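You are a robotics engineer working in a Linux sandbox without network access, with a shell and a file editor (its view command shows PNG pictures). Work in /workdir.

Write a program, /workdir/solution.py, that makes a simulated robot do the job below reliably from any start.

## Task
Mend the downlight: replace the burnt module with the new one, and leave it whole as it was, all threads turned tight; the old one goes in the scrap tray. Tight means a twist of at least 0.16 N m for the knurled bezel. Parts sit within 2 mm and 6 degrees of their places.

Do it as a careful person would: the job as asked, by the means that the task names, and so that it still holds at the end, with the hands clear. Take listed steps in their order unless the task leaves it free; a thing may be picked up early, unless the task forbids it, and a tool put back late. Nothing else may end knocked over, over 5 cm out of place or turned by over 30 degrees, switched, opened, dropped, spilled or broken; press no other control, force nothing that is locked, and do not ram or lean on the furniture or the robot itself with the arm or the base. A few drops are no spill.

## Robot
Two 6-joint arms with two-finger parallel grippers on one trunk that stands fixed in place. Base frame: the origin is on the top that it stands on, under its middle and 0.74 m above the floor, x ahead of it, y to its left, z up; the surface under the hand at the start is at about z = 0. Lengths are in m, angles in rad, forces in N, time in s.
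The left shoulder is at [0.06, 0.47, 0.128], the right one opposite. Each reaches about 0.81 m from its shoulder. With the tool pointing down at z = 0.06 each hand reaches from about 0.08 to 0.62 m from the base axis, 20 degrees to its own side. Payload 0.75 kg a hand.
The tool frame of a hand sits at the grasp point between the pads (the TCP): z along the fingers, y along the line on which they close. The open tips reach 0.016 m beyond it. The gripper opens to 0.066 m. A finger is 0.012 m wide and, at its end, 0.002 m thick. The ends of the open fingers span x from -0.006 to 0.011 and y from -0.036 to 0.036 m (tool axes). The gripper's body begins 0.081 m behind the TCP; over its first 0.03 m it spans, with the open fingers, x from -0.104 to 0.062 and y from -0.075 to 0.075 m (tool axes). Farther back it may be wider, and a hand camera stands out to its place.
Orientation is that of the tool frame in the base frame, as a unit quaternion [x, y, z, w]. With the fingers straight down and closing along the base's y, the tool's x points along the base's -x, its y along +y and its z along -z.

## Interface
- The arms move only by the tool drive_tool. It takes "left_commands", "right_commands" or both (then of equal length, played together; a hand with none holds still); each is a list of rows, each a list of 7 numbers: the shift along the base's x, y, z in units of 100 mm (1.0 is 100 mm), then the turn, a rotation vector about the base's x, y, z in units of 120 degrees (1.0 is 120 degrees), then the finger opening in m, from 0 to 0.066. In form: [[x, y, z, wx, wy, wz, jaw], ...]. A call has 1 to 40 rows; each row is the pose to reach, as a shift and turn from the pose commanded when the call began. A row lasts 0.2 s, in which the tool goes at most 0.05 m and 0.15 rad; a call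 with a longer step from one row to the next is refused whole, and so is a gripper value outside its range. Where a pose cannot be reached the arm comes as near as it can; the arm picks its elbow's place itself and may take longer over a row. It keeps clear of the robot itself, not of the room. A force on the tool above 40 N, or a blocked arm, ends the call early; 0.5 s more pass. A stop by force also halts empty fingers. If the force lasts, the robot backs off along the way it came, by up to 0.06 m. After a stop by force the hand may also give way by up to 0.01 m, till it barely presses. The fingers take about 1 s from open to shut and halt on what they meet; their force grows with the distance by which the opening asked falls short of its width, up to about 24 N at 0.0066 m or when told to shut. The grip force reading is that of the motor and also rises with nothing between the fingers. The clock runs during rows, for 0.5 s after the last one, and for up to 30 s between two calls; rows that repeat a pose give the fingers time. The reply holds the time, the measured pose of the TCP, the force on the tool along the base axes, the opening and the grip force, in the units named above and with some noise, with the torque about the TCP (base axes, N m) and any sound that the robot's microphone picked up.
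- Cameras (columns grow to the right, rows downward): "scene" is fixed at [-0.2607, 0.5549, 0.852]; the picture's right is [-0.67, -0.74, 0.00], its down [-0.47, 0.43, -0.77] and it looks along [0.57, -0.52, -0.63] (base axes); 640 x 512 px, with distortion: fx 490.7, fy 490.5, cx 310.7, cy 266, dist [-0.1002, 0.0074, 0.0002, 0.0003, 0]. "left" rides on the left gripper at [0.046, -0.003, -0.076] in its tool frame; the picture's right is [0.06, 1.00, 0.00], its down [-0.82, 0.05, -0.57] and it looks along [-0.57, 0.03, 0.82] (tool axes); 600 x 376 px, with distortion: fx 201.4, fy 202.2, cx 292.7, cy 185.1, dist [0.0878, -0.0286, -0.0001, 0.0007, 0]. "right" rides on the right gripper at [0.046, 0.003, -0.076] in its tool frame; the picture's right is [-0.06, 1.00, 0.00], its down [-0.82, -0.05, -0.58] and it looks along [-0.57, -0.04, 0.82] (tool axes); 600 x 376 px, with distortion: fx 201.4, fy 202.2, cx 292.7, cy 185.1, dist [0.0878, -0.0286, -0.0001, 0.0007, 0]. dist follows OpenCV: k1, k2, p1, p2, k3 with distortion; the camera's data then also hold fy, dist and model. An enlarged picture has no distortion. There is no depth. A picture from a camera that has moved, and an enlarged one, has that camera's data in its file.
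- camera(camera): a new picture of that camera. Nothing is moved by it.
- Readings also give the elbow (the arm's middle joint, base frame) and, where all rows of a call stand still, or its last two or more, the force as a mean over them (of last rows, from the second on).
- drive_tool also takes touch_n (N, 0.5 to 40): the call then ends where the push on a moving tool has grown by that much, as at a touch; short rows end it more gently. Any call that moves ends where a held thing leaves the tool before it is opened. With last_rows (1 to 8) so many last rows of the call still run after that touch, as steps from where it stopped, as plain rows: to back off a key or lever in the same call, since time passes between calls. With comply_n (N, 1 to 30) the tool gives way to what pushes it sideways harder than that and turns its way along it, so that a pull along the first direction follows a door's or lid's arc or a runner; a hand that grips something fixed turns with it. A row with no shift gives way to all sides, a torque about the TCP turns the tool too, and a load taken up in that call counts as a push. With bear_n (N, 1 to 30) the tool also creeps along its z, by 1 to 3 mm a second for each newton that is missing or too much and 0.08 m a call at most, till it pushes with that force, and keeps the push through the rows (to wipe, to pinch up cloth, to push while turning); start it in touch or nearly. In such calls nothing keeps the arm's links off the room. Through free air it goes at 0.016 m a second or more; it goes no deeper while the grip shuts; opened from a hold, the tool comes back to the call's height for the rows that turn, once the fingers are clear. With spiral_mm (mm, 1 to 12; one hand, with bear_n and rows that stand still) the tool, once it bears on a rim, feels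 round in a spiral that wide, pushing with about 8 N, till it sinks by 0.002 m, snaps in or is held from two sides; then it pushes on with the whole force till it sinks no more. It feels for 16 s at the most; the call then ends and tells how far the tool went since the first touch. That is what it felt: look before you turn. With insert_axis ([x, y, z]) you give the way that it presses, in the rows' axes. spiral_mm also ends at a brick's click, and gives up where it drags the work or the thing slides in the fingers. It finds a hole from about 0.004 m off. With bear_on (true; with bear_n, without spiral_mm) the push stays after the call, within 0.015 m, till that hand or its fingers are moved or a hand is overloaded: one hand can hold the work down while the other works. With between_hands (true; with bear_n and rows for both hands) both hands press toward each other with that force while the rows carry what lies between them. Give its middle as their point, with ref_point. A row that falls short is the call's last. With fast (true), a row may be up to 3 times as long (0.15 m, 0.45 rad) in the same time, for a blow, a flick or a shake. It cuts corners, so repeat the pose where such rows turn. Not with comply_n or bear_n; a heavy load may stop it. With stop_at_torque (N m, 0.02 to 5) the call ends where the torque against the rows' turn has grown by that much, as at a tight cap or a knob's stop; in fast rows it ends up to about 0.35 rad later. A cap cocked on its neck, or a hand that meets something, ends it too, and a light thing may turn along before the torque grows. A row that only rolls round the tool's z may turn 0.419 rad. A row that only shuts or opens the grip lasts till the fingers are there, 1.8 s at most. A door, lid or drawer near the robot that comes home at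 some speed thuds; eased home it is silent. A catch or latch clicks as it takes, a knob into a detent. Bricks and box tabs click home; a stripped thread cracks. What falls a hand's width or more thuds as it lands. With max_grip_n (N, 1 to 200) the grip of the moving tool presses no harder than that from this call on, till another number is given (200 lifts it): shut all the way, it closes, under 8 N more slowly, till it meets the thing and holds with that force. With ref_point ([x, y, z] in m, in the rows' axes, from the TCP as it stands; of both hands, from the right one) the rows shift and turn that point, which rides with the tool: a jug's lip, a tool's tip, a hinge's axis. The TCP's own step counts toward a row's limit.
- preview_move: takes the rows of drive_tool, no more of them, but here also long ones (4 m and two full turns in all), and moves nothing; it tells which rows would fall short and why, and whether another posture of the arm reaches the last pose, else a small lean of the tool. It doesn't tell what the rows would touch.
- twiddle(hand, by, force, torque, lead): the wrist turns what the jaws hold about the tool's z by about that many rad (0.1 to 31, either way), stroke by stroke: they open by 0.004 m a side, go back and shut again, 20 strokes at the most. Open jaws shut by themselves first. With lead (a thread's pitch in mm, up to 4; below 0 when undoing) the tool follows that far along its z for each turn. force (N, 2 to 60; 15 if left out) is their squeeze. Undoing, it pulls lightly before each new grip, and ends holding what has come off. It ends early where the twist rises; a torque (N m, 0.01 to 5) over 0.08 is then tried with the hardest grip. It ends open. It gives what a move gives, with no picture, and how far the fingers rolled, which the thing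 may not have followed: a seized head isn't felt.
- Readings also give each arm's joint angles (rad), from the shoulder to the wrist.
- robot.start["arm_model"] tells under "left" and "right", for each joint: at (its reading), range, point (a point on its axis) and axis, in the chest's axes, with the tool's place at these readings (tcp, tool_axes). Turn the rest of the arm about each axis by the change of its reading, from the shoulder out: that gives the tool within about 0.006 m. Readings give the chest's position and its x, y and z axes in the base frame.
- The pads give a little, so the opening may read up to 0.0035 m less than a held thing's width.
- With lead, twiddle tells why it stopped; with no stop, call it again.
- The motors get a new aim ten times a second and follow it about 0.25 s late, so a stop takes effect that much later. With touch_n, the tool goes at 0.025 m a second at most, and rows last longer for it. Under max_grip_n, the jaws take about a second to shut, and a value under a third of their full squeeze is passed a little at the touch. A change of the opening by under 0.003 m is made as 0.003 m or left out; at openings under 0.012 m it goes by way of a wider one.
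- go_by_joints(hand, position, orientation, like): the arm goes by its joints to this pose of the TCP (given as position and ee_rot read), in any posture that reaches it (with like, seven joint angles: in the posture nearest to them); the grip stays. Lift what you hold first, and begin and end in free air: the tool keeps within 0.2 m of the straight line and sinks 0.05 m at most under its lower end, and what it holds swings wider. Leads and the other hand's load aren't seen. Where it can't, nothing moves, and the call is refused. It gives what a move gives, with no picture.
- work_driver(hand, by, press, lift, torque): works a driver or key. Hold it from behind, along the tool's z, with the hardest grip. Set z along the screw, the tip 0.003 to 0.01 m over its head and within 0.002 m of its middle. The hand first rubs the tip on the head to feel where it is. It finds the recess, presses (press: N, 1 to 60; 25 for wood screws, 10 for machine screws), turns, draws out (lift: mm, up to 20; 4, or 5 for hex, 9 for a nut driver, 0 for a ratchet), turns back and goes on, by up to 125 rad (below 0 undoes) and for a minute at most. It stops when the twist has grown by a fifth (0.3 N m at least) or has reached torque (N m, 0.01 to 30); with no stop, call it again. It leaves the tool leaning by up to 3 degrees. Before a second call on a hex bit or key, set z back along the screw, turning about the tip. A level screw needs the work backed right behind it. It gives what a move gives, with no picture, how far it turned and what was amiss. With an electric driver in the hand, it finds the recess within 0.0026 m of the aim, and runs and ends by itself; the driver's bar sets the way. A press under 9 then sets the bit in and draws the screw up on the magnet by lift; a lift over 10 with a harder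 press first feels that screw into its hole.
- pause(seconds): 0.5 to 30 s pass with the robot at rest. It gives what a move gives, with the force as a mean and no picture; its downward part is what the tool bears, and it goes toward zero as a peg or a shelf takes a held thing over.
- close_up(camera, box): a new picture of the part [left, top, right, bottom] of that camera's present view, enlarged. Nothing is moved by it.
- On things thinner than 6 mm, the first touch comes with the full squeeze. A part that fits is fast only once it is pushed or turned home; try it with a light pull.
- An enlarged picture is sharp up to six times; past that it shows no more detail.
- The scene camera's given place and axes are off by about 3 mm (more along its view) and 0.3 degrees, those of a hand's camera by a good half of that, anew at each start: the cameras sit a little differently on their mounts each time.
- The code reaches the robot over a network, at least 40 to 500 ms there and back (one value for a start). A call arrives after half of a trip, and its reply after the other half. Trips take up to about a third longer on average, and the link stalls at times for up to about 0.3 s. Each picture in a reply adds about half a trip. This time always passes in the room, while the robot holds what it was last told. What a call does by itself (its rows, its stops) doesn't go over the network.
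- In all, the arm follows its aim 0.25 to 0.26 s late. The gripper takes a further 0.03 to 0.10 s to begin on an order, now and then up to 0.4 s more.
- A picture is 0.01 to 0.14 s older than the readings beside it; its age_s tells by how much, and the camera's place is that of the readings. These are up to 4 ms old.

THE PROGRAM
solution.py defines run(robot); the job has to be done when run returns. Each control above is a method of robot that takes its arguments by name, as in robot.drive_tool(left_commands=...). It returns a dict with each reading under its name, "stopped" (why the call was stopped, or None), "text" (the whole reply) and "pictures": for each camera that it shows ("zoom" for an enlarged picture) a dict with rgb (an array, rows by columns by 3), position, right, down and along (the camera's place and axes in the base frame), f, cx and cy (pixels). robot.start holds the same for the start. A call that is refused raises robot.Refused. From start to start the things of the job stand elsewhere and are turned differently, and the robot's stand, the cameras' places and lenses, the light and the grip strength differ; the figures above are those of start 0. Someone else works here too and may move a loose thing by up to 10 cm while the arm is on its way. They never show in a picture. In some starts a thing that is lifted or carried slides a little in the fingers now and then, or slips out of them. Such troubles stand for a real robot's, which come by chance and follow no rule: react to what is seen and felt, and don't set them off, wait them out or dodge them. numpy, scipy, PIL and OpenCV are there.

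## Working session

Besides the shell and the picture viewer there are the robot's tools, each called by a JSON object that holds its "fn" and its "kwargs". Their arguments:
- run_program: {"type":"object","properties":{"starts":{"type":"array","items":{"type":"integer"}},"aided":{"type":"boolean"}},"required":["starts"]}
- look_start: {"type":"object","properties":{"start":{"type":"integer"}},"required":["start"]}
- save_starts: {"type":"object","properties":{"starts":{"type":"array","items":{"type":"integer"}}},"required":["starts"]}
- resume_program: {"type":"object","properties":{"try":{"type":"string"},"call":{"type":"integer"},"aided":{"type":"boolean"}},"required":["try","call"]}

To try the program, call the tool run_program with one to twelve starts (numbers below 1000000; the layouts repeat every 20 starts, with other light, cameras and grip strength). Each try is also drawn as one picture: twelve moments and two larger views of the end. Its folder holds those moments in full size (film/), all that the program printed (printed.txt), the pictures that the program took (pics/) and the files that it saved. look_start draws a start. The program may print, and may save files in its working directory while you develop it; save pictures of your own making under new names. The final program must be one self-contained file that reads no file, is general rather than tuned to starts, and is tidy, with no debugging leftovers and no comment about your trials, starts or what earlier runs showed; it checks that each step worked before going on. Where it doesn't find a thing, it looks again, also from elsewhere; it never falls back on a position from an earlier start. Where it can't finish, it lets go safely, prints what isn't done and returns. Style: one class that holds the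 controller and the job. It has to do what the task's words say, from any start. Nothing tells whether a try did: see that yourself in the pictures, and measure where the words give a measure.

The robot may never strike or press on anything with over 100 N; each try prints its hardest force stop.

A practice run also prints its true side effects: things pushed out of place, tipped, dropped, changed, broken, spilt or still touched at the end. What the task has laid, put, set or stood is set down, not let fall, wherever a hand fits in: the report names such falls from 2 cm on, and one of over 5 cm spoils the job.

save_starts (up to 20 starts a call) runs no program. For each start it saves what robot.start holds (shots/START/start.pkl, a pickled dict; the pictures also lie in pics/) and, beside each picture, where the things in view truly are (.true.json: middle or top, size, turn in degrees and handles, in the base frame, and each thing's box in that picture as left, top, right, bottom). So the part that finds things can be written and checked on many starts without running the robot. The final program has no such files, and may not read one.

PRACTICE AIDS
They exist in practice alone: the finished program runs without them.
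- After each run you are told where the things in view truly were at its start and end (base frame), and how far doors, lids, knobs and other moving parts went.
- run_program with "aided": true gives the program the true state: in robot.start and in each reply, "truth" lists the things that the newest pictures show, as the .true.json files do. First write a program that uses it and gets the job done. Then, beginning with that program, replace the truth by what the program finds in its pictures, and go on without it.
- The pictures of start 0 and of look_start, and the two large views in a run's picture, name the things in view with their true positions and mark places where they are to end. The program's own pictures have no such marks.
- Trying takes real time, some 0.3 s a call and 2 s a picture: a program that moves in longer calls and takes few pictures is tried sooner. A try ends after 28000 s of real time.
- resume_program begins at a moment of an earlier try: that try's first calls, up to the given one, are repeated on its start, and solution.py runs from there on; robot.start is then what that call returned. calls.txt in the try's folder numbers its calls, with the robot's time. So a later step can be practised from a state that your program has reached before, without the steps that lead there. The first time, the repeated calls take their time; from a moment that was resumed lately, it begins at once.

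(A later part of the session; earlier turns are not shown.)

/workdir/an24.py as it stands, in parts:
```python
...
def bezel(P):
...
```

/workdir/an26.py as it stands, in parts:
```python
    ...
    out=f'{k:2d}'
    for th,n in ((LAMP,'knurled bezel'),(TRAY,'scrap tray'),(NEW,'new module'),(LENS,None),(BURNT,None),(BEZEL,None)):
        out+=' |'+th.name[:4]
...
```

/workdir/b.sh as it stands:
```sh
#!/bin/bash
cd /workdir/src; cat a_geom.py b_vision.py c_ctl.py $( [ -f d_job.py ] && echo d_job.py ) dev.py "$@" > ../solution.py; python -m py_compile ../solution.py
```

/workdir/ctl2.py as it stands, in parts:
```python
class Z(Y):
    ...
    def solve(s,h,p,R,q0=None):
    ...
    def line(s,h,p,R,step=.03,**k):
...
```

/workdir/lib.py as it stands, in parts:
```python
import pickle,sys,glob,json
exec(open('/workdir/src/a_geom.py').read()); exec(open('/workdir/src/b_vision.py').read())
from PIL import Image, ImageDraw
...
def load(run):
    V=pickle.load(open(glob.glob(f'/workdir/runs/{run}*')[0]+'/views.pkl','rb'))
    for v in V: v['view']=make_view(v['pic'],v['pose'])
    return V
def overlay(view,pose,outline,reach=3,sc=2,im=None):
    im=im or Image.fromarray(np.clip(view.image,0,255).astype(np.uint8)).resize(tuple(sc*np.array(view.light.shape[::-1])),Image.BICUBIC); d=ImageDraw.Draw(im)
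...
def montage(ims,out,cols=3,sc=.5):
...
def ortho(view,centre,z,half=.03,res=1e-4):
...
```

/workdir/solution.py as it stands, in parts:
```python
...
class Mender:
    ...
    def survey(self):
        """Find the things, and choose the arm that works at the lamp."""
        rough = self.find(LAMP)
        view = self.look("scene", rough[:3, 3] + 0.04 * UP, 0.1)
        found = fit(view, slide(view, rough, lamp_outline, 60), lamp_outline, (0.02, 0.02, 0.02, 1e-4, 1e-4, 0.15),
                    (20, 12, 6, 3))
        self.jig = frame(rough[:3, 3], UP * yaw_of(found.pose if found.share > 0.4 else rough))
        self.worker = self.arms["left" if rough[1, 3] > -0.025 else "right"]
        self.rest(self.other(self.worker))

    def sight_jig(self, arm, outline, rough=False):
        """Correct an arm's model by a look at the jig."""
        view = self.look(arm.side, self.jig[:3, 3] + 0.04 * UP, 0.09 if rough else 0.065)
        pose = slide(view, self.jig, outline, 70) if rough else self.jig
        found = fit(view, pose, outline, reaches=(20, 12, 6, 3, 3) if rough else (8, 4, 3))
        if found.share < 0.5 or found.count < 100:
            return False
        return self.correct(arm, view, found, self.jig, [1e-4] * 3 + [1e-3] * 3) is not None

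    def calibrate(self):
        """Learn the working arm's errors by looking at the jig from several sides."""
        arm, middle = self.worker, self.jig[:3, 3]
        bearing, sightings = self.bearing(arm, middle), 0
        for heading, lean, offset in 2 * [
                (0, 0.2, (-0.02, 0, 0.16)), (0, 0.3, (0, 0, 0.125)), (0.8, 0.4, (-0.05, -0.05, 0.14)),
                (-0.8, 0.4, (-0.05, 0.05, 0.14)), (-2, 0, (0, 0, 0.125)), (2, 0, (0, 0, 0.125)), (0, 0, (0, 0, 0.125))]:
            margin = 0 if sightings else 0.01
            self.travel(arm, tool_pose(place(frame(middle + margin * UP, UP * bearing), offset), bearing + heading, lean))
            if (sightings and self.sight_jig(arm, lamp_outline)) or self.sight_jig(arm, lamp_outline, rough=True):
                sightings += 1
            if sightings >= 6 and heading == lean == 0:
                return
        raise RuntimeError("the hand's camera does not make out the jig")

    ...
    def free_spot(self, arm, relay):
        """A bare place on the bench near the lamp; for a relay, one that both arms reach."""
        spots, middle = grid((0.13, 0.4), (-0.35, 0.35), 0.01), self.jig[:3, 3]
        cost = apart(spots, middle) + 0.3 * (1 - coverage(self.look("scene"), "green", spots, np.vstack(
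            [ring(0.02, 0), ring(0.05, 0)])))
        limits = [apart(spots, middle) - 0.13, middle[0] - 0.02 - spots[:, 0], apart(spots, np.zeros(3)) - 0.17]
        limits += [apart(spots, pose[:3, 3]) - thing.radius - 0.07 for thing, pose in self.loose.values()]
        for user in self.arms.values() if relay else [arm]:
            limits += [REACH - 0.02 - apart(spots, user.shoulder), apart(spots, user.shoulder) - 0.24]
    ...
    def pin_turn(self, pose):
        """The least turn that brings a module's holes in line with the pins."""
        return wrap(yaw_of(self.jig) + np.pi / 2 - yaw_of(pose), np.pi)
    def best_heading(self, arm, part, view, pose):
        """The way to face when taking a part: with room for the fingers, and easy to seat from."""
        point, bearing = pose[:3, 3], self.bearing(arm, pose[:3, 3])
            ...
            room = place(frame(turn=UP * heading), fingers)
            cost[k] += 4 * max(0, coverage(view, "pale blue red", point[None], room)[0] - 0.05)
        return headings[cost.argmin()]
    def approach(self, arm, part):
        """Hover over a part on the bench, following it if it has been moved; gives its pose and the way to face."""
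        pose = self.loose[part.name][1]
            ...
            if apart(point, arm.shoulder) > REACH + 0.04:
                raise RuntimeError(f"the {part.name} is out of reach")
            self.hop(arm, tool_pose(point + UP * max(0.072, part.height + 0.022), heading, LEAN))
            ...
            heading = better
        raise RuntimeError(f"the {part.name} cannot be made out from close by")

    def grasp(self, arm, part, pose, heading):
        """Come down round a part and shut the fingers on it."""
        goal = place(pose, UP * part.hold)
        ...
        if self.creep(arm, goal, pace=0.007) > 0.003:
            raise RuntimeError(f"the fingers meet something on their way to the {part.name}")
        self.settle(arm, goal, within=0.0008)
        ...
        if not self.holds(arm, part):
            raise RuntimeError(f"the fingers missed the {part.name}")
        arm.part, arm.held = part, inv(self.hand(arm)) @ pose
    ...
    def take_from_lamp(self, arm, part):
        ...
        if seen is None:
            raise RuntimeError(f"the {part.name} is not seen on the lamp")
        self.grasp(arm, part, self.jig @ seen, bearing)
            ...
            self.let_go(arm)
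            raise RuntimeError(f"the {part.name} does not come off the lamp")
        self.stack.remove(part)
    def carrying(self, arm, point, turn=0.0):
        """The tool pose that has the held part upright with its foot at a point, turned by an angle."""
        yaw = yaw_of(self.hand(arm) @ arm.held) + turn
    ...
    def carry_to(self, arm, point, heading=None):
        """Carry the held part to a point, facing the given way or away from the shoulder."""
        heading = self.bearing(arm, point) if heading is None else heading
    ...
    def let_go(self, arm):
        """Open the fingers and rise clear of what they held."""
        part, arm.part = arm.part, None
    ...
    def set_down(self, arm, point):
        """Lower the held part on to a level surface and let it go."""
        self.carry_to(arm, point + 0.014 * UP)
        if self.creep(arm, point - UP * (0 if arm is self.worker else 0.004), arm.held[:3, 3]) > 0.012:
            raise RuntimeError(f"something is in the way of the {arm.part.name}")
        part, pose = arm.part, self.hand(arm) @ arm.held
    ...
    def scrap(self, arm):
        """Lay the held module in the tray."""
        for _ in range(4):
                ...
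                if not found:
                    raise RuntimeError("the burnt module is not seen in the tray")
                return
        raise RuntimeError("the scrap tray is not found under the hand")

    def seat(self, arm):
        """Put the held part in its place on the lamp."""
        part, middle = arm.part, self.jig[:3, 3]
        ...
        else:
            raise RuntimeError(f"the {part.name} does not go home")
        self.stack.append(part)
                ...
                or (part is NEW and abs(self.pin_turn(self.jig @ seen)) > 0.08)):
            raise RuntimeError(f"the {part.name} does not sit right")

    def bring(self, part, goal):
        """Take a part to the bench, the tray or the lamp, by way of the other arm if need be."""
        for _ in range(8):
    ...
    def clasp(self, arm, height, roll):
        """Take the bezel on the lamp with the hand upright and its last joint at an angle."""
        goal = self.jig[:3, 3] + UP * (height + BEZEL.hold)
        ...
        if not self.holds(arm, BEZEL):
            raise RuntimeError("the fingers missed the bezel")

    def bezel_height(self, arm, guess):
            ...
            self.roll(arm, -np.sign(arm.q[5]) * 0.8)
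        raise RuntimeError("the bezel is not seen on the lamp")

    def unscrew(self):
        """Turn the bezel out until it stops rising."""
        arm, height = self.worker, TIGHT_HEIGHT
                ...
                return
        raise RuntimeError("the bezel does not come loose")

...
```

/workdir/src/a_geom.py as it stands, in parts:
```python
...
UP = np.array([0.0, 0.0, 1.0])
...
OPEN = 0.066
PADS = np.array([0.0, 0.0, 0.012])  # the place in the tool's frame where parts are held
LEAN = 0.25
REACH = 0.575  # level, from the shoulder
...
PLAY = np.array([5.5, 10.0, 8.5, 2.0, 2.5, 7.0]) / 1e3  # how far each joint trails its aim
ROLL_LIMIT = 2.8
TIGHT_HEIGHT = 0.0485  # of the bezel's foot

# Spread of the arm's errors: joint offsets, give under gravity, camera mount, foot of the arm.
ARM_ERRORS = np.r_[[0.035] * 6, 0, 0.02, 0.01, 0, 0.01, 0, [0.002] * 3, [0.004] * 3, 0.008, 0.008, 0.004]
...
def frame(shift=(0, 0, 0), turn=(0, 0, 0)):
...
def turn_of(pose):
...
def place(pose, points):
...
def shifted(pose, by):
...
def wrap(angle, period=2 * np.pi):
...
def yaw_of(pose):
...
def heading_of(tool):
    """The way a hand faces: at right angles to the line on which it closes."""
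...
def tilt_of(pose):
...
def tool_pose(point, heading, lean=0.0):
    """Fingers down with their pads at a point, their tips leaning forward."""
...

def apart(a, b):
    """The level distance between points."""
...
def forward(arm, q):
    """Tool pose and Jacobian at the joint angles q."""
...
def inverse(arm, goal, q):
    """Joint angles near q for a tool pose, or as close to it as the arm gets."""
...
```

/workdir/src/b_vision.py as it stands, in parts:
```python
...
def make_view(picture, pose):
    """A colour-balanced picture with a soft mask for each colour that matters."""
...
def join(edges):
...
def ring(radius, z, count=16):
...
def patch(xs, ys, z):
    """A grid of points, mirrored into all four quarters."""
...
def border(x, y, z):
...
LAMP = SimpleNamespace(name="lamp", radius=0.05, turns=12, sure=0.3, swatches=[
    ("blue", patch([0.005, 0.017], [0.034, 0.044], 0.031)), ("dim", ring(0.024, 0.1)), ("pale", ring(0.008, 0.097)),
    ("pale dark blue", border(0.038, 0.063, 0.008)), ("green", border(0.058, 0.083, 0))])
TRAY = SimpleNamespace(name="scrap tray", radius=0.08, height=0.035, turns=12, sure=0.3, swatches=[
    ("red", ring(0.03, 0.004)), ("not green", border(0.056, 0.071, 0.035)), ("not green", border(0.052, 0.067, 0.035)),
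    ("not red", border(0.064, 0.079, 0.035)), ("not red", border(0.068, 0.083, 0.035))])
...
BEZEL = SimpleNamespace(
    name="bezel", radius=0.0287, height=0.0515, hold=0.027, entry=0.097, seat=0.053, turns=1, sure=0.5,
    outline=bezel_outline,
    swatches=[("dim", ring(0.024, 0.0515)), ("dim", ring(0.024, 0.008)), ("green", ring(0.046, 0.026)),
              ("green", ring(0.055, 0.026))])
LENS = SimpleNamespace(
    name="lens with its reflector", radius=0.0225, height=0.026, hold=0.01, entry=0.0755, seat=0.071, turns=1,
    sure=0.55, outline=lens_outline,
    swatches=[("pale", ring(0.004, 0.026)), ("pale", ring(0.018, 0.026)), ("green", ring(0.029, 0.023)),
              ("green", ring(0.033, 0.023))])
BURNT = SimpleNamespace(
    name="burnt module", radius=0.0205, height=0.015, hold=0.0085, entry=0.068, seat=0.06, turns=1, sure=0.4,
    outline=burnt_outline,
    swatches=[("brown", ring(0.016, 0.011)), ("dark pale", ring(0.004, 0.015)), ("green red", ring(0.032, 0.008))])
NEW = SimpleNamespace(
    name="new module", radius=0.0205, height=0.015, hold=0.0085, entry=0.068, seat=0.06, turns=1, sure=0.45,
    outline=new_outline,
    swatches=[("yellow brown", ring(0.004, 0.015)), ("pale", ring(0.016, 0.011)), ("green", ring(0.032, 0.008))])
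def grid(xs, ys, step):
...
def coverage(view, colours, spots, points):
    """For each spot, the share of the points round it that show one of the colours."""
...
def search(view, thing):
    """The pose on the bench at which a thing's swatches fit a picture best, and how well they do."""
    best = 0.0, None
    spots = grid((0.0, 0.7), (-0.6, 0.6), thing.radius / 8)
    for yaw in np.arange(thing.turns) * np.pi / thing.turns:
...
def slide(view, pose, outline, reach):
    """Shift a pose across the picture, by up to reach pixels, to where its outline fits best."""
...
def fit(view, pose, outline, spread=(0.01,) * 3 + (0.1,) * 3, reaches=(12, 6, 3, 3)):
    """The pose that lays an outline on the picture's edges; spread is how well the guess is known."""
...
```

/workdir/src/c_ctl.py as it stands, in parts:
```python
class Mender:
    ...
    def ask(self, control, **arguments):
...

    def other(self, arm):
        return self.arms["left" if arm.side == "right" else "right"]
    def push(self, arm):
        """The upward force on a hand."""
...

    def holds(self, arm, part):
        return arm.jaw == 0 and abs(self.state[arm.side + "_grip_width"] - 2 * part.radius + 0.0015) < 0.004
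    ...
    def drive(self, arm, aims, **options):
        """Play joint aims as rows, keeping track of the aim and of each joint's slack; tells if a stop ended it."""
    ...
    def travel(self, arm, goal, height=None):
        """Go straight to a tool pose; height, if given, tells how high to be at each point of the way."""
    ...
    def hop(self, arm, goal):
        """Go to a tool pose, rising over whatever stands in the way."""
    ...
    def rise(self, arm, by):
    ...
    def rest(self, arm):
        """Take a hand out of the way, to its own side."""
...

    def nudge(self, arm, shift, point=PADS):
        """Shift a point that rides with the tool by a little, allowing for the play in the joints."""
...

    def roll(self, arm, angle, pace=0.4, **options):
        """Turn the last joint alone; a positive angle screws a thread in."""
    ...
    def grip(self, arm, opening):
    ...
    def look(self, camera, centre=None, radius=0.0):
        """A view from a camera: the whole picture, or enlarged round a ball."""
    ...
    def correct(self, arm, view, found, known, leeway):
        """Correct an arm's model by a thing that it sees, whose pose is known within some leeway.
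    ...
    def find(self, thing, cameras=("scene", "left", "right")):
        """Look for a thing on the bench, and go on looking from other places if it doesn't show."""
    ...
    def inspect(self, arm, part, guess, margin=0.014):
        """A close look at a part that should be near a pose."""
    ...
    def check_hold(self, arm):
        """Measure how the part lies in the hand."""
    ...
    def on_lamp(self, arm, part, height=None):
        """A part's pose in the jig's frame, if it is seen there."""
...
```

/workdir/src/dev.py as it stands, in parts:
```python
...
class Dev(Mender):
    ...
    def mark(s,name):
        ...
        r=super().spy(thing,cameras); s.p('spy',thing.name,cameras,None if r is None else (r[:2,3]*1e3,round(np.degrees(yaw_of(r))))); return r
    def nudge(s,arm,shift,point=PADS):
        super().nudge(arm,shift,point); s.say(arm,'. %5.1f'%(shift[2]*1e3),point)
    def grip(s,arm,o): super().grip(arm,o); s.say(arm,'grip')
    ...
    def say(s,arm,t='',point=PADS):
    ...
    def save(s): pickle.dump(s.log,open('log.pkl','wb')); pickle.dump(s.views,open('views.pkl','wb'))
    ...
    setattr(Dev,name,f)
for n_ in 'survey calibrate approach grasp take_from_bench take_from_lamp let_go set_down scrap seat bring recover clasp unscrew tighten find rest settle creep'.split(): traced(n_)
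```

```bash
cd /workdir; python - <<'E'
s=open('lib.py').read()
s=s.replace('''    V=pickle.load(open(glob.glob(f'/workdir/runs/{run}*')[0]+'/views.pkl','rb'))
    for v in V: v['view']=make_view(v['pic'],v['pose'])
    return V
''','''    d=glob.glob(f'/workdir/runs/{run}*')[0]; V=pickle.load(open(d+'/views.pkl','rb'))
    if 'rgb' not in V[0]['pic']:
        fs=sorted(glob.glob(d+'/pics/*.png'),key=lambda f:int(f.split('/')[-1].split('_')[0]))[-len(V):]
        for v,f in zip(V,fs): v['file']=f
    return V
def vw(v):
    return make_view(v['pic'] if 'rgb' in v['pic'] else {**v['pic'],'rgb':np.array(Image.open(v['file']).convert('RGB'))},v['pose'])
''')
open('lib.py','w').write(s)
E
cat > an27.py <<'E'
from lib import *
for v in load('021'):
    if not v['file'].endswith('zoom.png'):
        sc,p=search(vw(v),TRAY); print(v['n'],v['file'].split('/')[-1],v['tag'],'%.2f'%sc,p is not None and (p[:2,3]*1e3,np.degrees(yaw_of(p))))
E
python an27.py; time python an26.py
```

```text
1 001_scene.png scene 0.69 (array([355., 135.]), np.float64(0.0))
4 004_scene.png scene 0.68 (array([355., 135.]), np.float64(0.0))
5 005_scene.png scene 0.68 (array([355., 135.]), np.float64(0.0))
95 113_scene.png scene 0.69 (array([355., 135.]), np.float64(0.0))
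123 144_scene.png scene 0.69 (array([355., 135.]), np.float64(0.0))
149 172_scene.png scene 0.69 (array([355., 135.]), np.float64(0.0))
190 216_left.png left 0.73 (array([370., 160.]), np.float64(59.99999999999999))
193 220_left.png left 0.66 (array([360., 140.]), np.float64(0.0))
194 221_scene.png scene 0.82 (array([353.33, 136.67]), np.float64(0.0))
 0 |lamp 0.48/  4 0.00     0.28/ 16 |scra 0.69/  2 0.72/  9 0.55/ 36 |new  0.95/  4 0.00     1.00/ 20 |lens 0.47 0.00 0.28 |burn 0.13 0.00 0.08 |beze 0.40 0.46 0.29
 1 |lamp 0.41/ 14 0.33/  2 0.44/ 12 |scra 0.68/ 50 0.84/  9 0.78/ 31 |new  0.96/ 15 0.00     1.00/ 10 |lens 0.35 0.25 0.30 |burn 0.14 0.00 0.08 |beze 0.36 0.15 0.48
 2 |lamp 0.74/ 10 0.00     0.13/ 24 |scra 0.85/  6 0.00     0.29/ 64 |new  1.00/  8 0.00     0.00     |lens 0.27 0.15 0.25 |burn 0.11 0.00 0.06 |beze 0.26 0.48 0.25
 3 |lamp 0.53/  2 0.26/  4 0.40/ 11 |scra 0.57/  9 0.91/ 14 0.53/ 35 |new  0.99/  2 0.00     1.00/  2 |lens 0.51 0.27 0.28 |burn 0.10 0.00 0.08 |beze 0.33 0.44 0.16
 4 |lamp 0.66/  2 0.20/  8 0.41/ 10 |scra 0.78/  6 0.76/ 20 0.32/  8 |new  0.51/  7 0.00     0.00     |lens 0.26 0.26 0.24 |burn 0.09 0.00 0.10 |beze 0.39 0.44 0.19
 5 |lamp 0.60/  6 0.23/ 19 0.25/  2 |scra 0.69/  6 1.00/ 15 0.33/ 36 |new  1.00/  5 0.21/ 32 0.88/  6 |lens 0.44 0.25 0.30 |burn 0.12 0.06 0.07 |beze 0.42 0.48 0.50
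 6 |lamp 0.62/  6 0.05/244 0.17/ 13 |scra 0.81/  5 0.41/  9 0.44/ 52 |new  0.99/  5 0.00     0.00     |lens 0.53 0.28 0.23 |burn 0.09 0.00 0.00 |beze 0.34 0.45 0.16
 7 |lamp 0.57/  2 0.37/  8 0.61/  6 |scra 0.72/  6 0.82/  6 0.75/ 23 |new  0.97/  6 0.51/ 17 1.00/  9 |lens 0.53 0.28 0.28 |burn 0.10 0.10 0.12 |beze 0.31 0.34 0.46
 8 |lamp 0.39/ 13 0.00     0.27/ 19 |scra 0.37/ 50 0.75/ 13 0.61/138 |new  1.00/ 11 0.67/ 31 1.00/ 27 |lens 0.46 0.25 0.30 |burn 0.09 0.19 0.16 |beze 0.21 0.14 0.46
 9 |lamp 0.43/  6 0.41/  2 0.36/  8 |scra 0.46/  9 0.94/  6 0.77/ 21 |new  1.00/  7 0.58/  9 1.00/  6 |lens 0.41 0.29 0.28 |burn 0.21 0.14 0.09 |beze 0.34 0.21 0.47
10 |lamp 0.54/ 12 0.41/ 12 0.50/  2 |scra 0.52/ 12 1.00/  6 0.84/ 25 |new  0.95/  6 0.00     1.00/  1 |lens 0.37 0.29 0.29 |burn 0.15 0.00 0.10 |beze 0.27 0.48 0.15
11 |lamp 0.67/  6 0.38/ 23 0.37/ 16 |scra 0.79/  6 0.80/ 23 0.88/ 40 |new  1.00/  5 0.00     0.00     |lens 0.30 0.26 0.23 |burn 0.11 0.00 0.00 |beze 0.51 0.49 0.15
12 |lamp 0.25/  5 0.42/ 21 0.40/  6 |scra 0.93/  9 0.89/  9 0.54/ 33 |new  0.98/  3 0.00     0.00     |lens 0.35 0.26 0.29 |burn 0.13 0.17 0.05 |beze 0.50 0.19 0.49
13 |lamp 0.45/  8 0.29/ 10 0.47/ 19 |scra 0.59/  9 0.77/ 17 0.86/ 34 |new  0.20/  7 0.09/ 19 0.92/ 13 |lens 0.26 0.25 0.28 |burn 0.12 0.19 0.09 |beze 0.47 0.22 0.47
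14 |lamp 0.71/  5 0.26/ 31 0.42/ 11 |scra 0.86/  6 0.77/ 26 0.61/ 40 |new  1.00/  5 0.10/ 33 0.11/  9 |lens 0.30 0.31 0.25 |burn 0.10 0.00 0.06 |beze 0.28 0.48 0.48
15 |lamp 0.70/ 16 0.30/ 22 0.39/ 21 |scra 0.99/ 15 0.77/ 37 0.90/ 52 |new  1.00/ 16 0.00     0.00     |lens 0.28 0.28 0.27 |burn 0.11 0.00 0.05 |beze 0.59 0.46 0.36
16 |lamp 0.65/  6 0.37/ 13 0.61/  4 |scra 0.70/  5 0.91/ 17 0.84/ 26 |new  0.55/  4 0.00     0.00     |lens 0.31 0.24 0.27 |burn 0.10 0.17 0.05 |beze 0.39 0.31 0.38
17 |lamp 0.54/  6 0.17/  4 0.50/ 12 |scra 0.68/ 15 0.81/ 14 0.56/ 34 |new  0.65/  5 1.00/  9 1.00/ 10 |lens 0.26 0.49 0.29 |burn 0.11 0.15 0.08 |beze 0.49 0.22 0.33
18 |lamp 0.59/  4 0.46/  8 0.06/ 62 |scra 0.77/  5 0.72/  9 0.93/ 27 |new  0.99/  6 1.00/ 15 1.00/  3 |lens 0.51 0.51 0.29 |burn 0.10 0.12 0.11 |beze 0.40 0.33 0.43
19 |lamp 0.56/  8 0.37/ 21 0.31/  2 |scra 0.78/  6 0.89/ 14 0.81/ 25 |new  0.98/  7 0.00     0.00     |lens 0.52 0.30 0.24 |burn 0.14 0.16 0.05 |beze 0.30 0.20 0.51
real	1m12.331s
user	1m4.830s
sys	0m11.061s
```

```bash
cd /workdir; cat > an28.py <<'E'
from lib import *
import time
def search2(view, thing, step, turns):
    best = 0.0, None
    spots = grid((0.0, 0.7), (-0.6, 0.6), step)
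    for yaw in np.arange(turns) * np.pi / turns:
        turn, left, score = frame(turn=UP * yaw), spots, np.ones(len(spots))
        for colours, points in thing.swatches:
            if len(left):
                score = score * coverage(view, colours, left, place(turn, points))
                left, score = left[score > 0.05], score[score > 0.05]
        if len(left) and score.max() > best[0]:
            top = score > 0.9 * score.max()
            top &= norm(left - left[score.argmax()], axis=1) < thing.radius / 2
            best = score.max(), shifted(turn, left[top].mean(0))
    return best
ims=[]
for v in load('021'):
    if not v['file'].endswith('zoom.png') and v['n']>100:
        w=vw(v); t=time.time(); sc,p=search2(w,TRAY,.004,24); print(v['n'],v['file'].split('/')[-1],v['tag'],'%.2f'%sc,p is not None and (p[:2,3]*1e3,np.degrees(yaw_of(p))),time.time()-t)
        o=ortho(w,(.357,.135),.034,.11,4e-4); im=Image.fromarray(np.clip(o,0,255).astype(np.uint8)); d=ImageDraw.Draw(im)
        c=place(frame((0,0,0),UP*np.radians(3)),[(.06,.075,0),(-.06,.075,0),(-.06,-.075,0),(.06,-.075,0),(.06,.075,0)])
        d.line([((x+.11)/4e-4,(.11-y)/4e-4) for x,y,_ in c],fill=(0,255,255)); ims.append(im)
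montage(ims,'mine/tray2.png',3,.8)
E
python an28.py
```

```text
123 144_scene.png scene 0.94 (array([354.67, 134.67]), np.float64(0.0)) 1.5816586017608643
149 172_scene.png scene 0.94 (array([354.67, 134.67]), np.float64(0.0)) 1.4955224990844727
190 216_left.png left 0.78 (array([358.67, 145.33]), np.float64(0.0)) 1.5709657669067383
193 220_left.png left 0.70 (array([352.8, 119.2]), np.float64(59.99999999999999)) 1.6669552326202393
194 221_scene.png scene 1.00 (array([351.2, 137.6]), np.float64(7.499999999999999)) 1.543527603149414
```

View /workdir/mine/tray2.png

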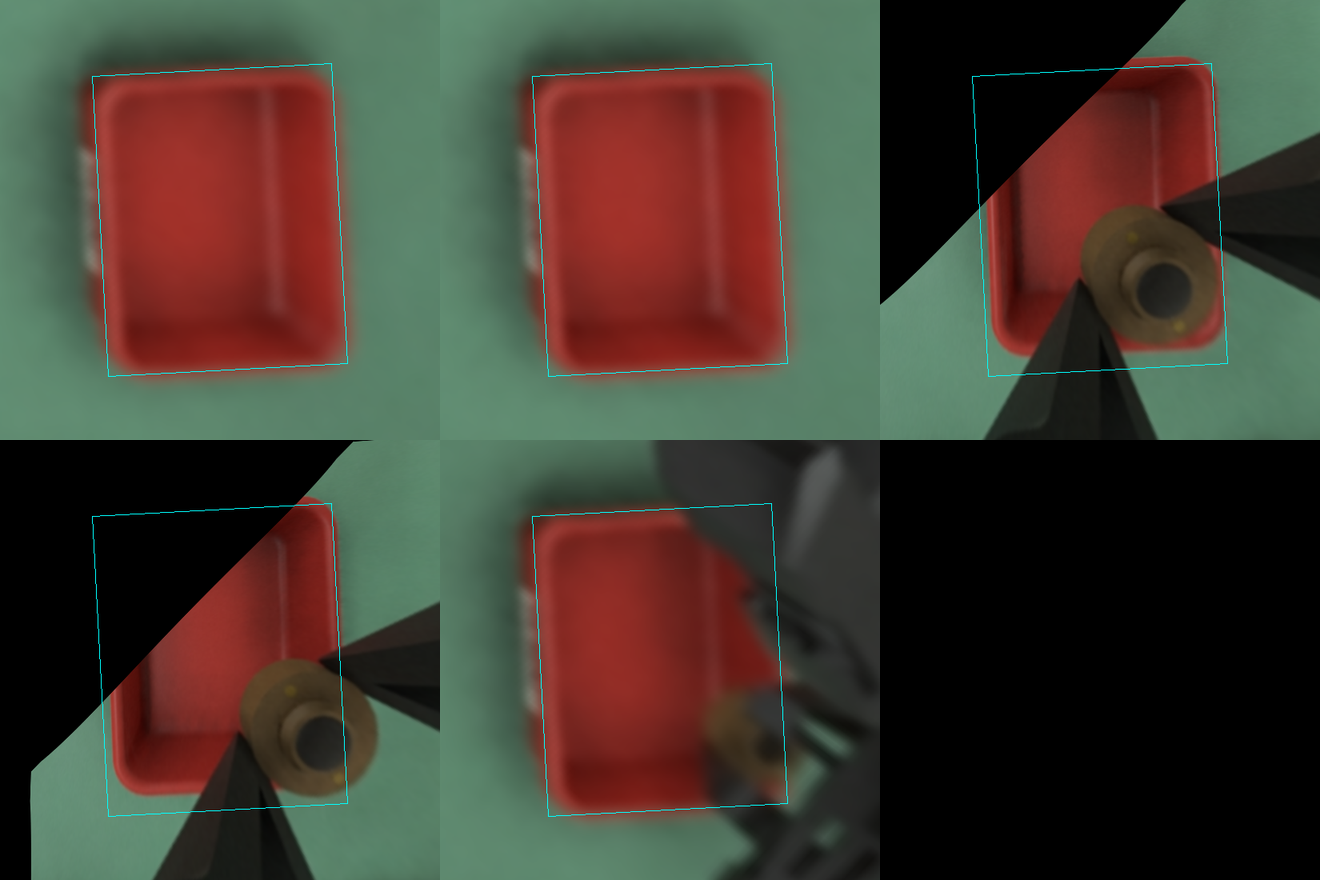

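```bash
cd /workdir; python - <<'E'
p='src/b_vision.py'; s=open(p).read()
a=s.index('TRAY = '); b=s.index('# hold:')
s=s[:a]+'''TRAY = SimpleNamespace(name="scrap tray", radius=0.08, height=0.035, turns=24, sure=0.7, swatches=[
    ("red", ring(0.01, 0.004)), ("not green pale", border(0.05, 0.065, 0.035)), ("not green", border(0.056, 0.071, 0.035)),
    ("not red", border(0.064, 0.079, 0.035)), ("not red", border(0.068, 0.083, 0.035))])

'''+s[b:]
s=s.replace("(-0.6, 0.6), thing.radius / 8)","(-0.6, 0.6), min(0.004, thing.radius / 8))")
open(p,'w').write(s)
s=open('an26.py').read()
s=s.replace("((LAMP,'knurled bezel'),(TRAY,'scrap tray'),(NEW,'new module'),(LENS,None),(BURNT,None),(BEZEL,None))","((LAMP,'knurled bezel'),(TRAY,'scrap tray'))")
open('an29.py','w').write(s)
E
python an27.py; time python an29.py
```

```text
1 001_scene.png scene 0.94 (array([354.67, 134.67]), np.float64(0.0))
4 004_scene.png scene 0.94 (array([354.67, 134.67]), np.float64(0.0))
5 005_scene.png scene 0.94 (array([354.67, 134.67]), np.float64(0.0))
95 113_scene.png scene 0.94 (array([354.67, 134.67]), np.float64(0.0))
123 144_scene.png scene 0.94 (array([354.67, 134.67]), np.float64(0.0))
149 172_scene.png scene 0.94 (array([354.67, 134.67]), np.float64(0.0))
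190 216_left.png left 0.89 (array([358.67, 145.33]), np.float64(0.0))
193 220_left.png left 0.96 (array([358.29, 149.14]), np.float64(7.499999999999999))
194 221_scene.png scene 1.00 (array([351.2, 137.6]), np.float64(7.499999999999999))
 0 |lamp 0.51/  3 0.00     0.38/ 17 |scra 0.94/  2 0.96/ 12 0.61/ 33
 1 |lamp 0.41/ 11 0.40/  6 0.44/ 14 |scra 0.76/ 10 0.93/  8 0.91/ 30
 2 |lamp 0.77/  6 0.00     0.14/ 22 |scra 0.97/  8 0.00     0.56/ 82
 3 |lamp 0.50/  1 0.28/  2 0.45/ 10 |scra 0.98/  6 0.90/ 12 0.94/ 55
 4 |lamp 0.68/  3 0.22/ 11 0.37/ 11 |scra 0.90/  1 0.98/ 20 0.60/ 27
 5 |lamp 0.62/  6 0.23/ 19 0.27/  5 |scra 0.81/  8 1.00/ 15 0.56/ 54
 6 |lamp 0.64/  5 0.06/234 0.18/ 11 |scra 0.96/  8 0.53/ 10 0.86/ 44
 7 |lamp 0.60/  4 0.39/ 11 0.65/  4 |scra 0.89/  1 0.95/  6 0.93/ 23
 8 |lamp 0.39/ 13 0.00     0.31/ 16 |scra 0.43/ 65 0.98/ 14 0.82/171
 9 |lamp 0.42/  6 0.47/  2 0.37/  9 |scra 0.55/  7 1.00/  6 0.89/ 18
10 |lamp 0.59/  8 0.43/ 12 0.57/  4 |scra 0.85/ 14 1.00/  8 0.90/ 23
11 |lamp 0.67/  4 0.40/ 23 0.38/ 18 |scra 0.92/  1 0.88/ 25 0.97/ 40
12 |lamp 0.26/  6 0.44/ 19 0.45/  6 |scra 0.98/  7 0.97/ 14 0.84/ 14
13 |lamp 0.47/  9 0.33/ 10 0.53/ 18 |scra 0.68/ 14 0.91/ 12 0.88/ 33
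14 |lamp 0.76/  5 0.25/ 30 0.47/  6 |scra 1.00/  5 0.97/ 23 0.91/ 55
15 |lamp 0.83/ 17 0.33/ 22 0.49/ 19 |scra 0.99/ 16 0.87/ 33 0.91/ 51
16 |lamp 0.71/  4 0.37/ 16 0.60/  3 |scra 0.94/  9 0.95/ 16 0.92/ 14
17 |lamp 0.55/  6 0.19/  2 0.52/ 15 |scra 0.78/ 14 0.97/  9 0.91/ 57
18 |lamp 0.67/  4 0.46/  7 0.06/ 82 |scra 0.94/  3 0.91/ 13 0.99/ 28
19 |lamp 0.63/  6 0.39/ 22 0.29/  1 |scra 0.85/  2 0.99/ 13 0.89/ 23
real	2m15.947s
user	1m59.543s
sys	0m23.135s
```

```bash
cd /workdir; python - <<'E'
p='src/c_ctl.py'; s=open(p).read()
a=s.index('    def nudge('); b=s.index('    def roll(')
s=s[:a]+'''    def nudge(self, arm, shift, turn):
        """Shift the tip by a little while turning the tool, allowing for the play in the joints."""
        pose, jac = forward(arm, arm.q)
        effect = jac[:3] - np.cross(pose[:3, :3] @ self.tip(arm), jac[3:].T).T
        aim, aim_jac = forward(arm, arm.aim)
        free = -0.8 * (PLAY + arm.slack), 0.8 * (PLAY - arm.slack)
        order = np.r_[0, 0, 0, turn]
        for gain in [1] + [0.8] * 7:
            turns = np.linalg.solve(aim_jac, order)
            order[:3] += gain * (shift - effect @ (turns - np.clip(turns, *free)))
        order[:3] *= min(1, 0.04 / (norm(order[:3]) + 1e-9))
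        self.drive(arm, [inverse(arm, frame(aim[:3, 3] + order[:3], turn) @ frame(turn=turn_of(aim)), arm.aim)])

    def miss(self, arm, goal):
        """The shift of the tip, and the turn if it is worth making, that take the tool to a pose."""
        hand = self.hand(arm)
        turn = turn_of(goal @ inv(hand))
        return place(goal, self.tip(arm)) - place(hand, self.tip(arm)), turn * (norm(turn) > 0.01)

    def settle(self, arm, goal, within):
        """Nudge the tool until its tip is where it would be at a pose."""
        for _ in range(12):
            shift, turn = self.miss(arm, goal)
            level = abs(shift[2]) < 0.0015
            if level and norm(shift[:2]) < within and norm(turn) < 0.02:
                return
            self.nudge(arm, shift * (0.8, 0.8, 0 if level else 0.6), 0.5 * turn)
        if norm(self.miss(arm, goal)[0]) > 0.004:
            raise RuntimeError("the hand does not get to its place")

    def creep(self, arm, goal, pace=0.004):
        """Go up or down to a tool pose until there or until something is met; tells how far short it is."""
        shift, turn = self.miss(arm, goal)
        way, free, stalls = np.sign(shift[2]), None, 0
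        for _ in range(40):
            left = way * shift[2]
            if left < 0.001 or stalls > 3:
                break
            step, steer = min(pace, left), stalls < 2
            self.nudge(arm, np.r_[shift[:2] * steer, way * step], 0.6 * turn * steer)
            shift, turn = self.miss(arm, goal)
            stalls = stalls + 1 if left - way * shift[2] < 0.6 * step else 0
            against = -way * self.push(arm)
            if free is not None and against - free > (4 if stalls else 10):
                break
            if free is None or not stalls:
                free = against
        return way * shift[2]

'''+s[b:]
s=s.replace('''    def other(self, arm):''','''    def tip(self, arm):
        """The point of the tool that is steered: the held part's foot, or else the pads."""
        return arm.held[:3, 3] if arm.part else PADS

    def other(self, arm):''')
s=s.replace('''    def holds(self''','''    def twist(self, arm):
        """The torque with which a hand screws in."""
        return self.state[arm.side + "_ft_torque"][2]

    def holds(self''')
open(p,'w').write(s)

p='src/a_geom.py'; s=open(p).read()
s=s.replace("TIGHT_HEIGHT = 0.0485  # of the bezel's foot\n","TIGHT_HEIGHT = 0.0485  # of the bezel's foot\nTIGHT_TWIST = 0.16\n")
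open(p,'w').write(s)
p='src/b_vision.py'; s=open(p).read()
s=s.replace("hold=0.0085","hold=0.009").replace("hold=0.01,","hold=0.011,")
open(p,'w').write(s)
E
cat > src/d_job.py <<'E'

    # ------------------------------------------------------------ getting ready

    def survey(self):
        """Find the things, and choose the arm that works at the lamp."""
        rough = self.find(LAMP)
        view = self.look("scene", rough[:3, 3] + 0.04 * UP, 0.1)
        found = fit(view, slide(view, rough, lamp_outline, 60), lamp_outline, (0.02, 0.02, 0.02, 1e-4, 1e-4, 0.15),
                    (20, 12, 6, 3))
        self.jig = frame(rough[:3, 3], UP * yaw_of(found.pose if found.share > 0.4 else rough))
        self.worker = self.arms["left" if rough[1, 3] > -0.025 else "right"]
        self.rest(self.other(self.worker))
        self.find(TRAY)
        self.find(NEW)

    def sight_jig(self, arm, rough):
        """Correct an arm's model by a look at the jig."""
        view = self.look(arm.side, self.jig[:3, 3] + 0.04 * UP, 0.09 if rough else 0.065)
        pose = slide(view, self.jig, lamp_outline, 70) if rough else self.jig
        found = fit(view, pose, lamp_outline, reaches=(20, 12, 6, 3, 3) if rough else (8, 4, 3))
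        if found.share < 0.5 or found.count < 100:
            return False
        return self.correct(arm, view, found, self.jig, [1e-4] * 3 + [1e-3] * 3) is not None

    def calibrate(self):
        """Learn the working arm's errors by looking at the jig from several sides."""
        arm, middle = self.worker, self.jig[:3, 3]
        bearing, sightings = self.bearing(arm, middle), 0
        for heading, lean, offset in 2 * [
                (0, 0.2, (-0.02, 0, 0.16)), (0, 0.3, (0, 0, 0.125)), (0.8, 0.4, (-0.05, -0.05, 0.14)),
                (-0.8, 0.4, (-0.05, 0.05, 0.14)), (-2, 0, (0, 0, 0.125)), (2, 0, (0, 0, 0.125)), (0, 0, (0, 0, 0.125))]:
            margin = 0 if sightings else 0.01
            self.travel(arm, tool_pose(place(frame(middle + margin * UP, UP * bearing), offset), bearing + heading, lean))
            if (sightings and self.sight_jig(arm, rough=False)) or self.sight_jig(arm, rough=True):
                sightings += 1
            if sightings >= 6 and heading == lean == 0:
                return
        raise RuntimeError("the hand's camera does not make out the jig")

    # ------------------------------------------------------------ taking and setting down

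    def free_spot(self, arm, relay):
        """A bare place on the bench near the lamp; for a relay, one that both arms reach."""
        spots, middle = grid((0.13, 0.4), (-0.35, 0.35), 0.01), self.jig[:3, 3]
        cost = apart(spots, middle) + 0.3 * (1 - coverage(self.look("scene"), "green", spots, np.vstack(
            [ring(0.02, 0), ring(0.05, 0)])))
        limits = [apart(spots, middle) - 0.13, middle[0] - 0.02 - spots[:, 0], apart(spots, np.zeros(3)) - 0.17]
        limits += [apart(spots, pose[:3, 3]) - thing.radius - 0.07 for thing, pose in self.loose.values()]
        for user in self.arms.values() if relay else [arm]:
            limits += [REACH - 0.02 - apart(spots, user.shoulder), apart(spots, user.shoulder) - 0.24]
        if not relay:
            cost += 0.5 * np.maximum(0, REACH - apart(spots, self.other(arm).shoulder))
        return spots[(cost - 30 * np.minimum(0, limits).sum(0)).argmin()]

    def pin_turn(self, pose):
        """The least turn that brings a module's holes in line with the pins."""
        return wrap(yaw_of(self.jig) + np.pi / 2 - yaw_of(pose), np.pi)

    def best_heading(self, arm, part, view, pose):
        """The way to face when taking a part: with room for the fingers, and easy to seat from."""
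        point, bearing = pose[:3, 3], self.bearing(arm, pose[:3, 3])
        headings = bearing + np.linspace(-1.9, 1.9, 39)
        cost = 0.1 * (headings - bearing) ** 2
        cost += 30 * np.maximum(0, apart(point, arm.shoulder) - REACH + 0.02 - 0.06 * np.cos(headings - bearing))
        if part is NEW and arm is self.worker:
            cost += 0.5 * wrap(headings + self.pin_turn(pose) - self.bearing(arm, self.jig[:3, 3]), np.pi) ** 2
        fingers = patch([0.005, 0.012], part.radius + np.array([0.009, 0.014, 0.019]), 0.005)
        for k, heading in enumerate(headings):
            room = place(frame(turn=UP * heading), fingers)
            cost[k] += 4 * max(0, coverage(view, "pale blue red", point[None], room)[0] - 0.05)
        return headings[cost.argmin()]

    def approach(self, arm, part):
        """Hover over a part on the bench, following it if it has been moved; gives its pose and the way to face."""
        pose = self.loose[part.name][1]
        heading = self.bearing(arm, pose[:3, 3])
        for attempt in range(6):
            point = pose[:3, 3] * (1, 1, 0)
            if apart(point, arm.shoulder) > REACH + 0.04:
                raise RuntimeError(f"the {part.name} is out of reach")
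            self.hop(arm, tool_pose(point + UP * max(0.072, part.height + 0.022), heading, LEAN))
            view, found = self.inspect(arm, part, pose, 0.022)
            pose = found and self.correct(arm, view, found, on_bench(found.pose), (1, 1, 4e-4, 4e-3, 4e-3, 1))
            if pose is None:
                del self.loose[part.name]
                pose = self.find(part, (arm.side, "scene"))
                continue
            self.loose[part.name] = part, pose
            better = self.best_heading(arm, part, view, found.pose) if attempt < 3 else heading
            if apart(pose[:3, 3], point) < 0.012 and abs(better - heading) < 0.35:
                return on_bench(pose), better
            heading = better
        raise RuntimeError(f"the {part.name} cannot be made out from close by")

    def grasp(self, arm, part, pose, heading):
        """Come down round a part and shut the fingers on it."""
        goal = tool_pose(place(pose, UP * part.hold), heading, LEAN)
        self.travel(arm, shifted(goal, UP * (part.height - part.hold + 0.012)))
        if self.creep(arm, goal, 0.007) > 0.003:
            raise RuntimeError(f"the fingers meet something on their way to the {part.name}")
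        self.settle(arm, goal, 0.001)
        self.grip(arm, 0)
        if not self.holds(arm, part):
            raise RuntimeError(f"the fingers missed the {part.name}")
        arm.part, arm.held = part, inv(self.hand(arm)) @ pose

    def take_from_bench(self, arm, part):
        arm.jaw = min(OPEN, 2 * part.radius + 0.017)
        self.grasp(arm, part, *self.approach(arm, part))
        del self.loose[part.name]
        self.check_hold(arm)
        self.rise(arm, 0.02)

    def take_from_lamp(self, arm, part):
        middle = self.jig[:3, 3]
        arm.jaw, bearing = OPEN, self.bearing(arm, middle)
        self.hop(arm, tool_pose(middle + UP * (part.seat + part.height + 0.022), bearing, LEAN))
        seen = self.on_lamp(arm, part)
        if seen is None:
            raise RuntimeError(f"the {part.name} is not seen on the lamp")
        self.grasp(arm, part, self.jig @ seen, bearing)
        start = self.hand(arm)
        if self.creep(arm, shifted(start, UP * (part.entry + 0.006 - seen[2, 3]))) > 0.004:
            self.creep(arm, start)
            self.let_go(arm)
            raise RuntimeError(f"the {part.name} does not come off the lamp")
        self.stack.remove(part)

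    def carrying(self, arm, point, turn=0.0):
        """The tool pose that has the held part upright with its foot at a point, turned by an angle."""
        yaw = yaw_of(self.hand(arm) @ arm.held) + turn
        return frame(point, UP * yaw) @ inv(arm.held)

    def carry_to(self, arm, point, heading=None):
        """Carry the held part to a point, facing the given way or away from the shoulder."""
        heading = self.bearing(arm, point) if heading is None else heading
        self.hop(arm, self.carrying(arm, point, heading - heading_of(self.carrying(arm, point))))
        self.check_hold(arm)

    def let_go(self, arm):
        """Open the fingers and rise clear of what they held."""
        part, arm.part = arm.part, None
        if arm.jaw == 0:
            self.grip(arm, min(OPEN, 2 * part.radius + 0.014) if part else OPEN)
        part = part or BEZEL
        self.creep(arm, shifted(self.hand(arm), UP * (part.height - part.hold + 0.008)), 0.008)
        self.rise(arm, 0.016)

    def set_down(self, arm, point):
        """Lower the held part on to a level surface and let it go."""
        self.carry_to(arm, point + 0.014 * UP)
        if self.creep(arm, self.carrying(arm, point - UP * (0 if arm is self.worker else 0.003))) > 0.012:
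            raise RuntimeError(f"something is in the way of the {arm.part.name}")
        self.loose[arm.part.name] = arm.part, on_bench(self.hand(arm) @ arm.held)
        self.let_go(arm)

    def scrap(self, arm):
        """Lay the held module in the tray."""
        for _ in range(4):
            tray = self.loose[TRAY.name][1]
            self.carry_to(arm, tray[:3, 3] + 0.06 * UP)
            if apart(self.find(TRAY, (arm.side, "scene"))[:3, 3], tray[:3, 3]) < 0.015:
                self.set_down(arm, self.loose[TRAY.name][1][:3, 3] + 0.004 * UP)
                if not self.inspect(arm, BURNT, self.loose[BURNT.name][1])[1]:
                    raise RuntimeError("the burnt module is not seen in the tray")
                return
        raise RuntimeError("the scrap tray is not found under the hand")

    def in_line(self, arm, point):
        """The tool pose that has the held part at a point over the lamp, a module with its holes over the pins."""
        return self.carrying(arm, point, self.pin_turn(self.hand(arm) @ arm.held) if arm.part is NEW else 0)

    def seat(self, arm):
        """Put the held part in its place on the lamp."""
        part, middle = arm.part, self.jig[:3, 3]
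        for offset in (0, 0, 0), (0, 0, 0), *ring(0.001, 0, 4):
            for _ in range(3):
                heading = self.bearing(arm, middle)
                if part is NEW:
                    heading += wrap(heading_of(self.in_line(arm, middle)) - heading, np.pi)
                self.carry_to(arm, middle + UP * (part.entry + 0.018), heading)
                if norm(self.miss(arm, self.in_line(arm, middle))[1]) < 0.04:
                    break
                self.rise(arm, 0.008)
            entry = self.in_line(arm, middle + offset + UP * (part.entry + 0.003))
            self.creep(arm, entry)
            self.settle(arm, entry, 0.0006)
            if self.creep(arm, shifted(entry, UP * (part.seat - part.entry - 0.003)), 0.003) < 0.0022:
                break
            self.creep(arm, shifted(entry, UP * 0.005))
            self.rise(arm, 0.015)
            self.check_hold(arm)
        else:
            raise RuntimeError(f"the {part.name} does not go home")
        self.stack.append(part)
        self.let_go(arm)
        seen = self.on_lamp(arm, part)
        if (seen is None or norm(seen[:2, 3]) > 0.0016 or abs(seen[2, 3] - part.seat) > 0.0013 or tilt_of(seen) > 0.05
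                or (part is NEW and abs(self.pin_turn(self.jig @ seen)) > 0.08)):
            raise RuntimeError(f"the {part.name} does not sit right")

    def bring(self, part, goal):
        """Take a part to the bench, the tray or the lamp, by way of the other arm if need be."""
        for _ in range(4):
            arm = taker = self.worker
            if goal == "tray":
                tray = self.loose[TRAY.name][1][:3, 3]
                taker = min(self.arms.values(), key=lambda arm: apart(tray, arm.shoulder))
            holder = next((arm for arm in self.arms.values() if arm.part), None)
            if holder:
                arm = holder
            elif part in self.stack:
                self.rest(self.other(arm))
                self.take_from_lamp(arm, part)
            else:
                pose = self.loose[part.name][1] if part.name in self.loose else self.find(part)
                if goal == "bench":
                    return
                arm = taker if apart(pose[:3, 3], taker.shoulder) < REACH else self.other(taker)
                self.rest(self.other(arm))
                self.take_from_bench(arm, part)
            if goal != "bench" and arm is taker:
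                return self.seat(arm) if goal == "lamp" else self.scrap(arm)
            self.set_down(arm, self.free_spot(arm, relay=goal != "bench"))
        raise RuntimeError(f"the {part.name} does not get to the {goal}")

    # ------------------------------------------------------------ the thread

    def clasp(self, arm, height, roll):
        """Take the bezel on the lamp with the hand upright and its last joint at an angle."""
        point = self.jig[:3, 3] + UP * (height + BEZEL.hold)
        bearing, arm.jaw = self.bearing(arm, point), OPEN
        goal = tool_pose(point, bearing - roll)
        if norm(self.miss(arm, goal)[0]) > 0.008:
            self.hop(arm, tool_pose(point + 0.04 * UP, bearing))
            self.roll(arm, roll - arm.q[5])
            self.travel(arm, shifted(goal, 0.03 * UP))
            self.creep(arm, goal, 0.007)
        else:
            self.roll(arm, roll - arm.q[5])
        self.settle(arm, goal, 0.001)
        self.grip(arm, 0)
        if not self.holds(arm, BEZEL):
            raise RuntimeError("the fingers missed the bezel")

    def unclasp(self, arm, guess):
        """Open the hand, turn it to the front and measure the height of the bezel."""
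        self.grip(arm, OPEN)
        for roll in 0, 0.8, -0.8:
            self.roll(arm, roll - arm.q[5])
            seen = self.on_lamp(arm, BEZEL, guess)
            if seen is not None:
                return seen[2, 3]
        raise RuntimeError("the bezel is not seen on the lamp")

    def unscrew(self):
        """Turn the bezel out until it stops rising."""
        arm, height = self.worker, TIGHT_HEIGHT
        for _ in range(8):
            self.clasp(arm, height, ROLL_LIMIT)
            self.roll(arm, -2 * ROLL_LIMIT, 0.2)
            before, height = height, self.unclasp(arm, height + 0.001)
            if height > BEZEL.seat - 0.001 and height - before < 0.0009:
                self.let_go(arm)
                return
        raise RuntimeError("the bezel does not come loose")

    def snug(self, arm, wanted):
        """Turn on in small steps until the twist is as wanted or the fingers slip; gives the twist reached."""
        start, twists = self.hand(arm), [0, 0]
        while len(twists) < 16 and np.mean(twists[-2:]) < wanted and arm.q[5] < ROLL_LIMIT + 0.1:
            self.roll(arm, 0.05)
            if norm(self.miss(arm, start)[0][:2]) > 0.002:
                break
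            twists.append(self.twist(arm))
        return np.convolve(twists, [0.5, 0.5]).max()

    def tighten(self):
        """Turn the bezel in until it is down and the twist has grown well beyond that of the running thread."""
        arm, height, running, wanted = self.worker, BEZEL.seat, [], 1.5 * TIGHT_TWIST
        for _ in range(9):
            self.clasp(arm, height, -ROLL_LIMIT)
            growth = 0
            if self.roll(arm, 2 * ROLL_LIMIT, 0.2, stop_at_torque=0.1):
                idle = np.median(running or [0.1])
                growth = self.snug(arm, idle + wanted) - idle
            else:
                running.append(self.twist(arm))
            height = self.unclasp(arm, max(TIGHT_HEIGHT, height - 0.001))
            if growth >= wanted:
                self.let_go(arm)
                if height > TIGHT_HEIGHT + 0.001:
                    raise RuntimeError("the bezel jams before it is down")
                print(f"The bezel is down and holds a twist of over {growth:.2f} N m.")
                return
            if growth > TIGHT_TWIST / 2:
                wanted = max(TIGHT_TWIST, wanted - 0.03)
        raise RuntimeError("the bezel does not get tight")

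    # ------------------------------------------------------------ the job

    def recover(self):
        """Get the hands back into free air after a mishap."""
        self.ask("pause", seconds=1)
        for arm in self.arms.values():
            if arm.part and self.holds(arm, arm.part):
                self.rise(arm, 0.015)
            elif arm.jaw == 0 or self.hand(arm)[2, 3] < 0.11:
                arm.part = None
                self.let_go(arm)

    def attempt(self, name, step, tries=6):
        for k in range(tries):
            try:
                if k:
                    self.recover()
                step()
                return True
            except RuntimeError as trouble:
                print(f"Trying to {name}: {trouble}.")
        return False

    def withdraw(self):
        """Put down whatever is still held, and take the hands away."""
        for arm in self.arms.values():
            if arm.part:
                self.set_down(arm, self.free_spot(arm, relay=False))
            elif arm.jaw == 0:
                self.let_go(arm)
            self.rest(arm)

    def mend(self):
        steps = [("find the things", self.survey),
                 ("calibrate the arm", self.calibrate),
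                 ("unscrew the bezel", self.unscrew),
                 ("take off the bezel", partial(self.bring, BEZEL, "bench")),
                 ("take off the lens and the reflector", partial(self.bring, LENS, "bench")),
                 ("scrap the burnt module", partial(self.bring, BURNT, "tray")),
                 ("fit the new module", partial(self.bring, NEW, "lamp")),
                 ("put back the reflector and the lens", partial(self.bring, LENS, "lamp")),
                 ("put back the bezel", partial(self.bring, BEZEL, "lamp")),
                 ("tighten the bezel", self.tighten)]
        while steps and self.attempt(*steps[0]):
            steps.pop(0)
        self.attempt("take the hands away", self.withdraw)
        print("Not done: " + "; ".join(name for name, _ in steps) + "." if steps else "The downlight is mended.")
E
python - <<'E'
p='/workdir/src/a_geom.py'; s=open(p).read()
s=s.replace('''def apart(a, b):''','''def on_bench(pose):
    return frame(pose[:3, 3] * (1, 1, 0), UP * yaw_of(pose))


def apart(a, b):''')
open(p,'w').write(s)
p='/workdir/src/dev.py'; s=open(p).read()
s=s.replace('''    def nudge(s,arm,shift,point=PADS):
        super().nudge(arm,shift,point); s.say(arm,'. %5.1f'%(shift[2]*1e3),point)''','''    def nudge(s,arm,shift,turn):
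        super().nudge(arm,shift,turn); s.say(arm,'. %5.1f'%(shift[2]*1e3),s.tip(arm))
    def attempt(s,name,step,tries=6):
        r=super().attempt(name,step,tries); s.k=getattr(s,'k',0)+1; s.mark(f's{s.k}'); return r''')
s=s.replace("recover clasp unscrew tighten find rest settle creep","recover clasp unscrew tighten snug withdraw find rest settle creep")
open(p,'w').write(s)
E
cat > src/x7.py <<'E'
def run(robot):
    s=Dev(robot)
    try: s.mend()
    finally: s.save()
E
./b.sh x7.py
```

```text
(no output)
```

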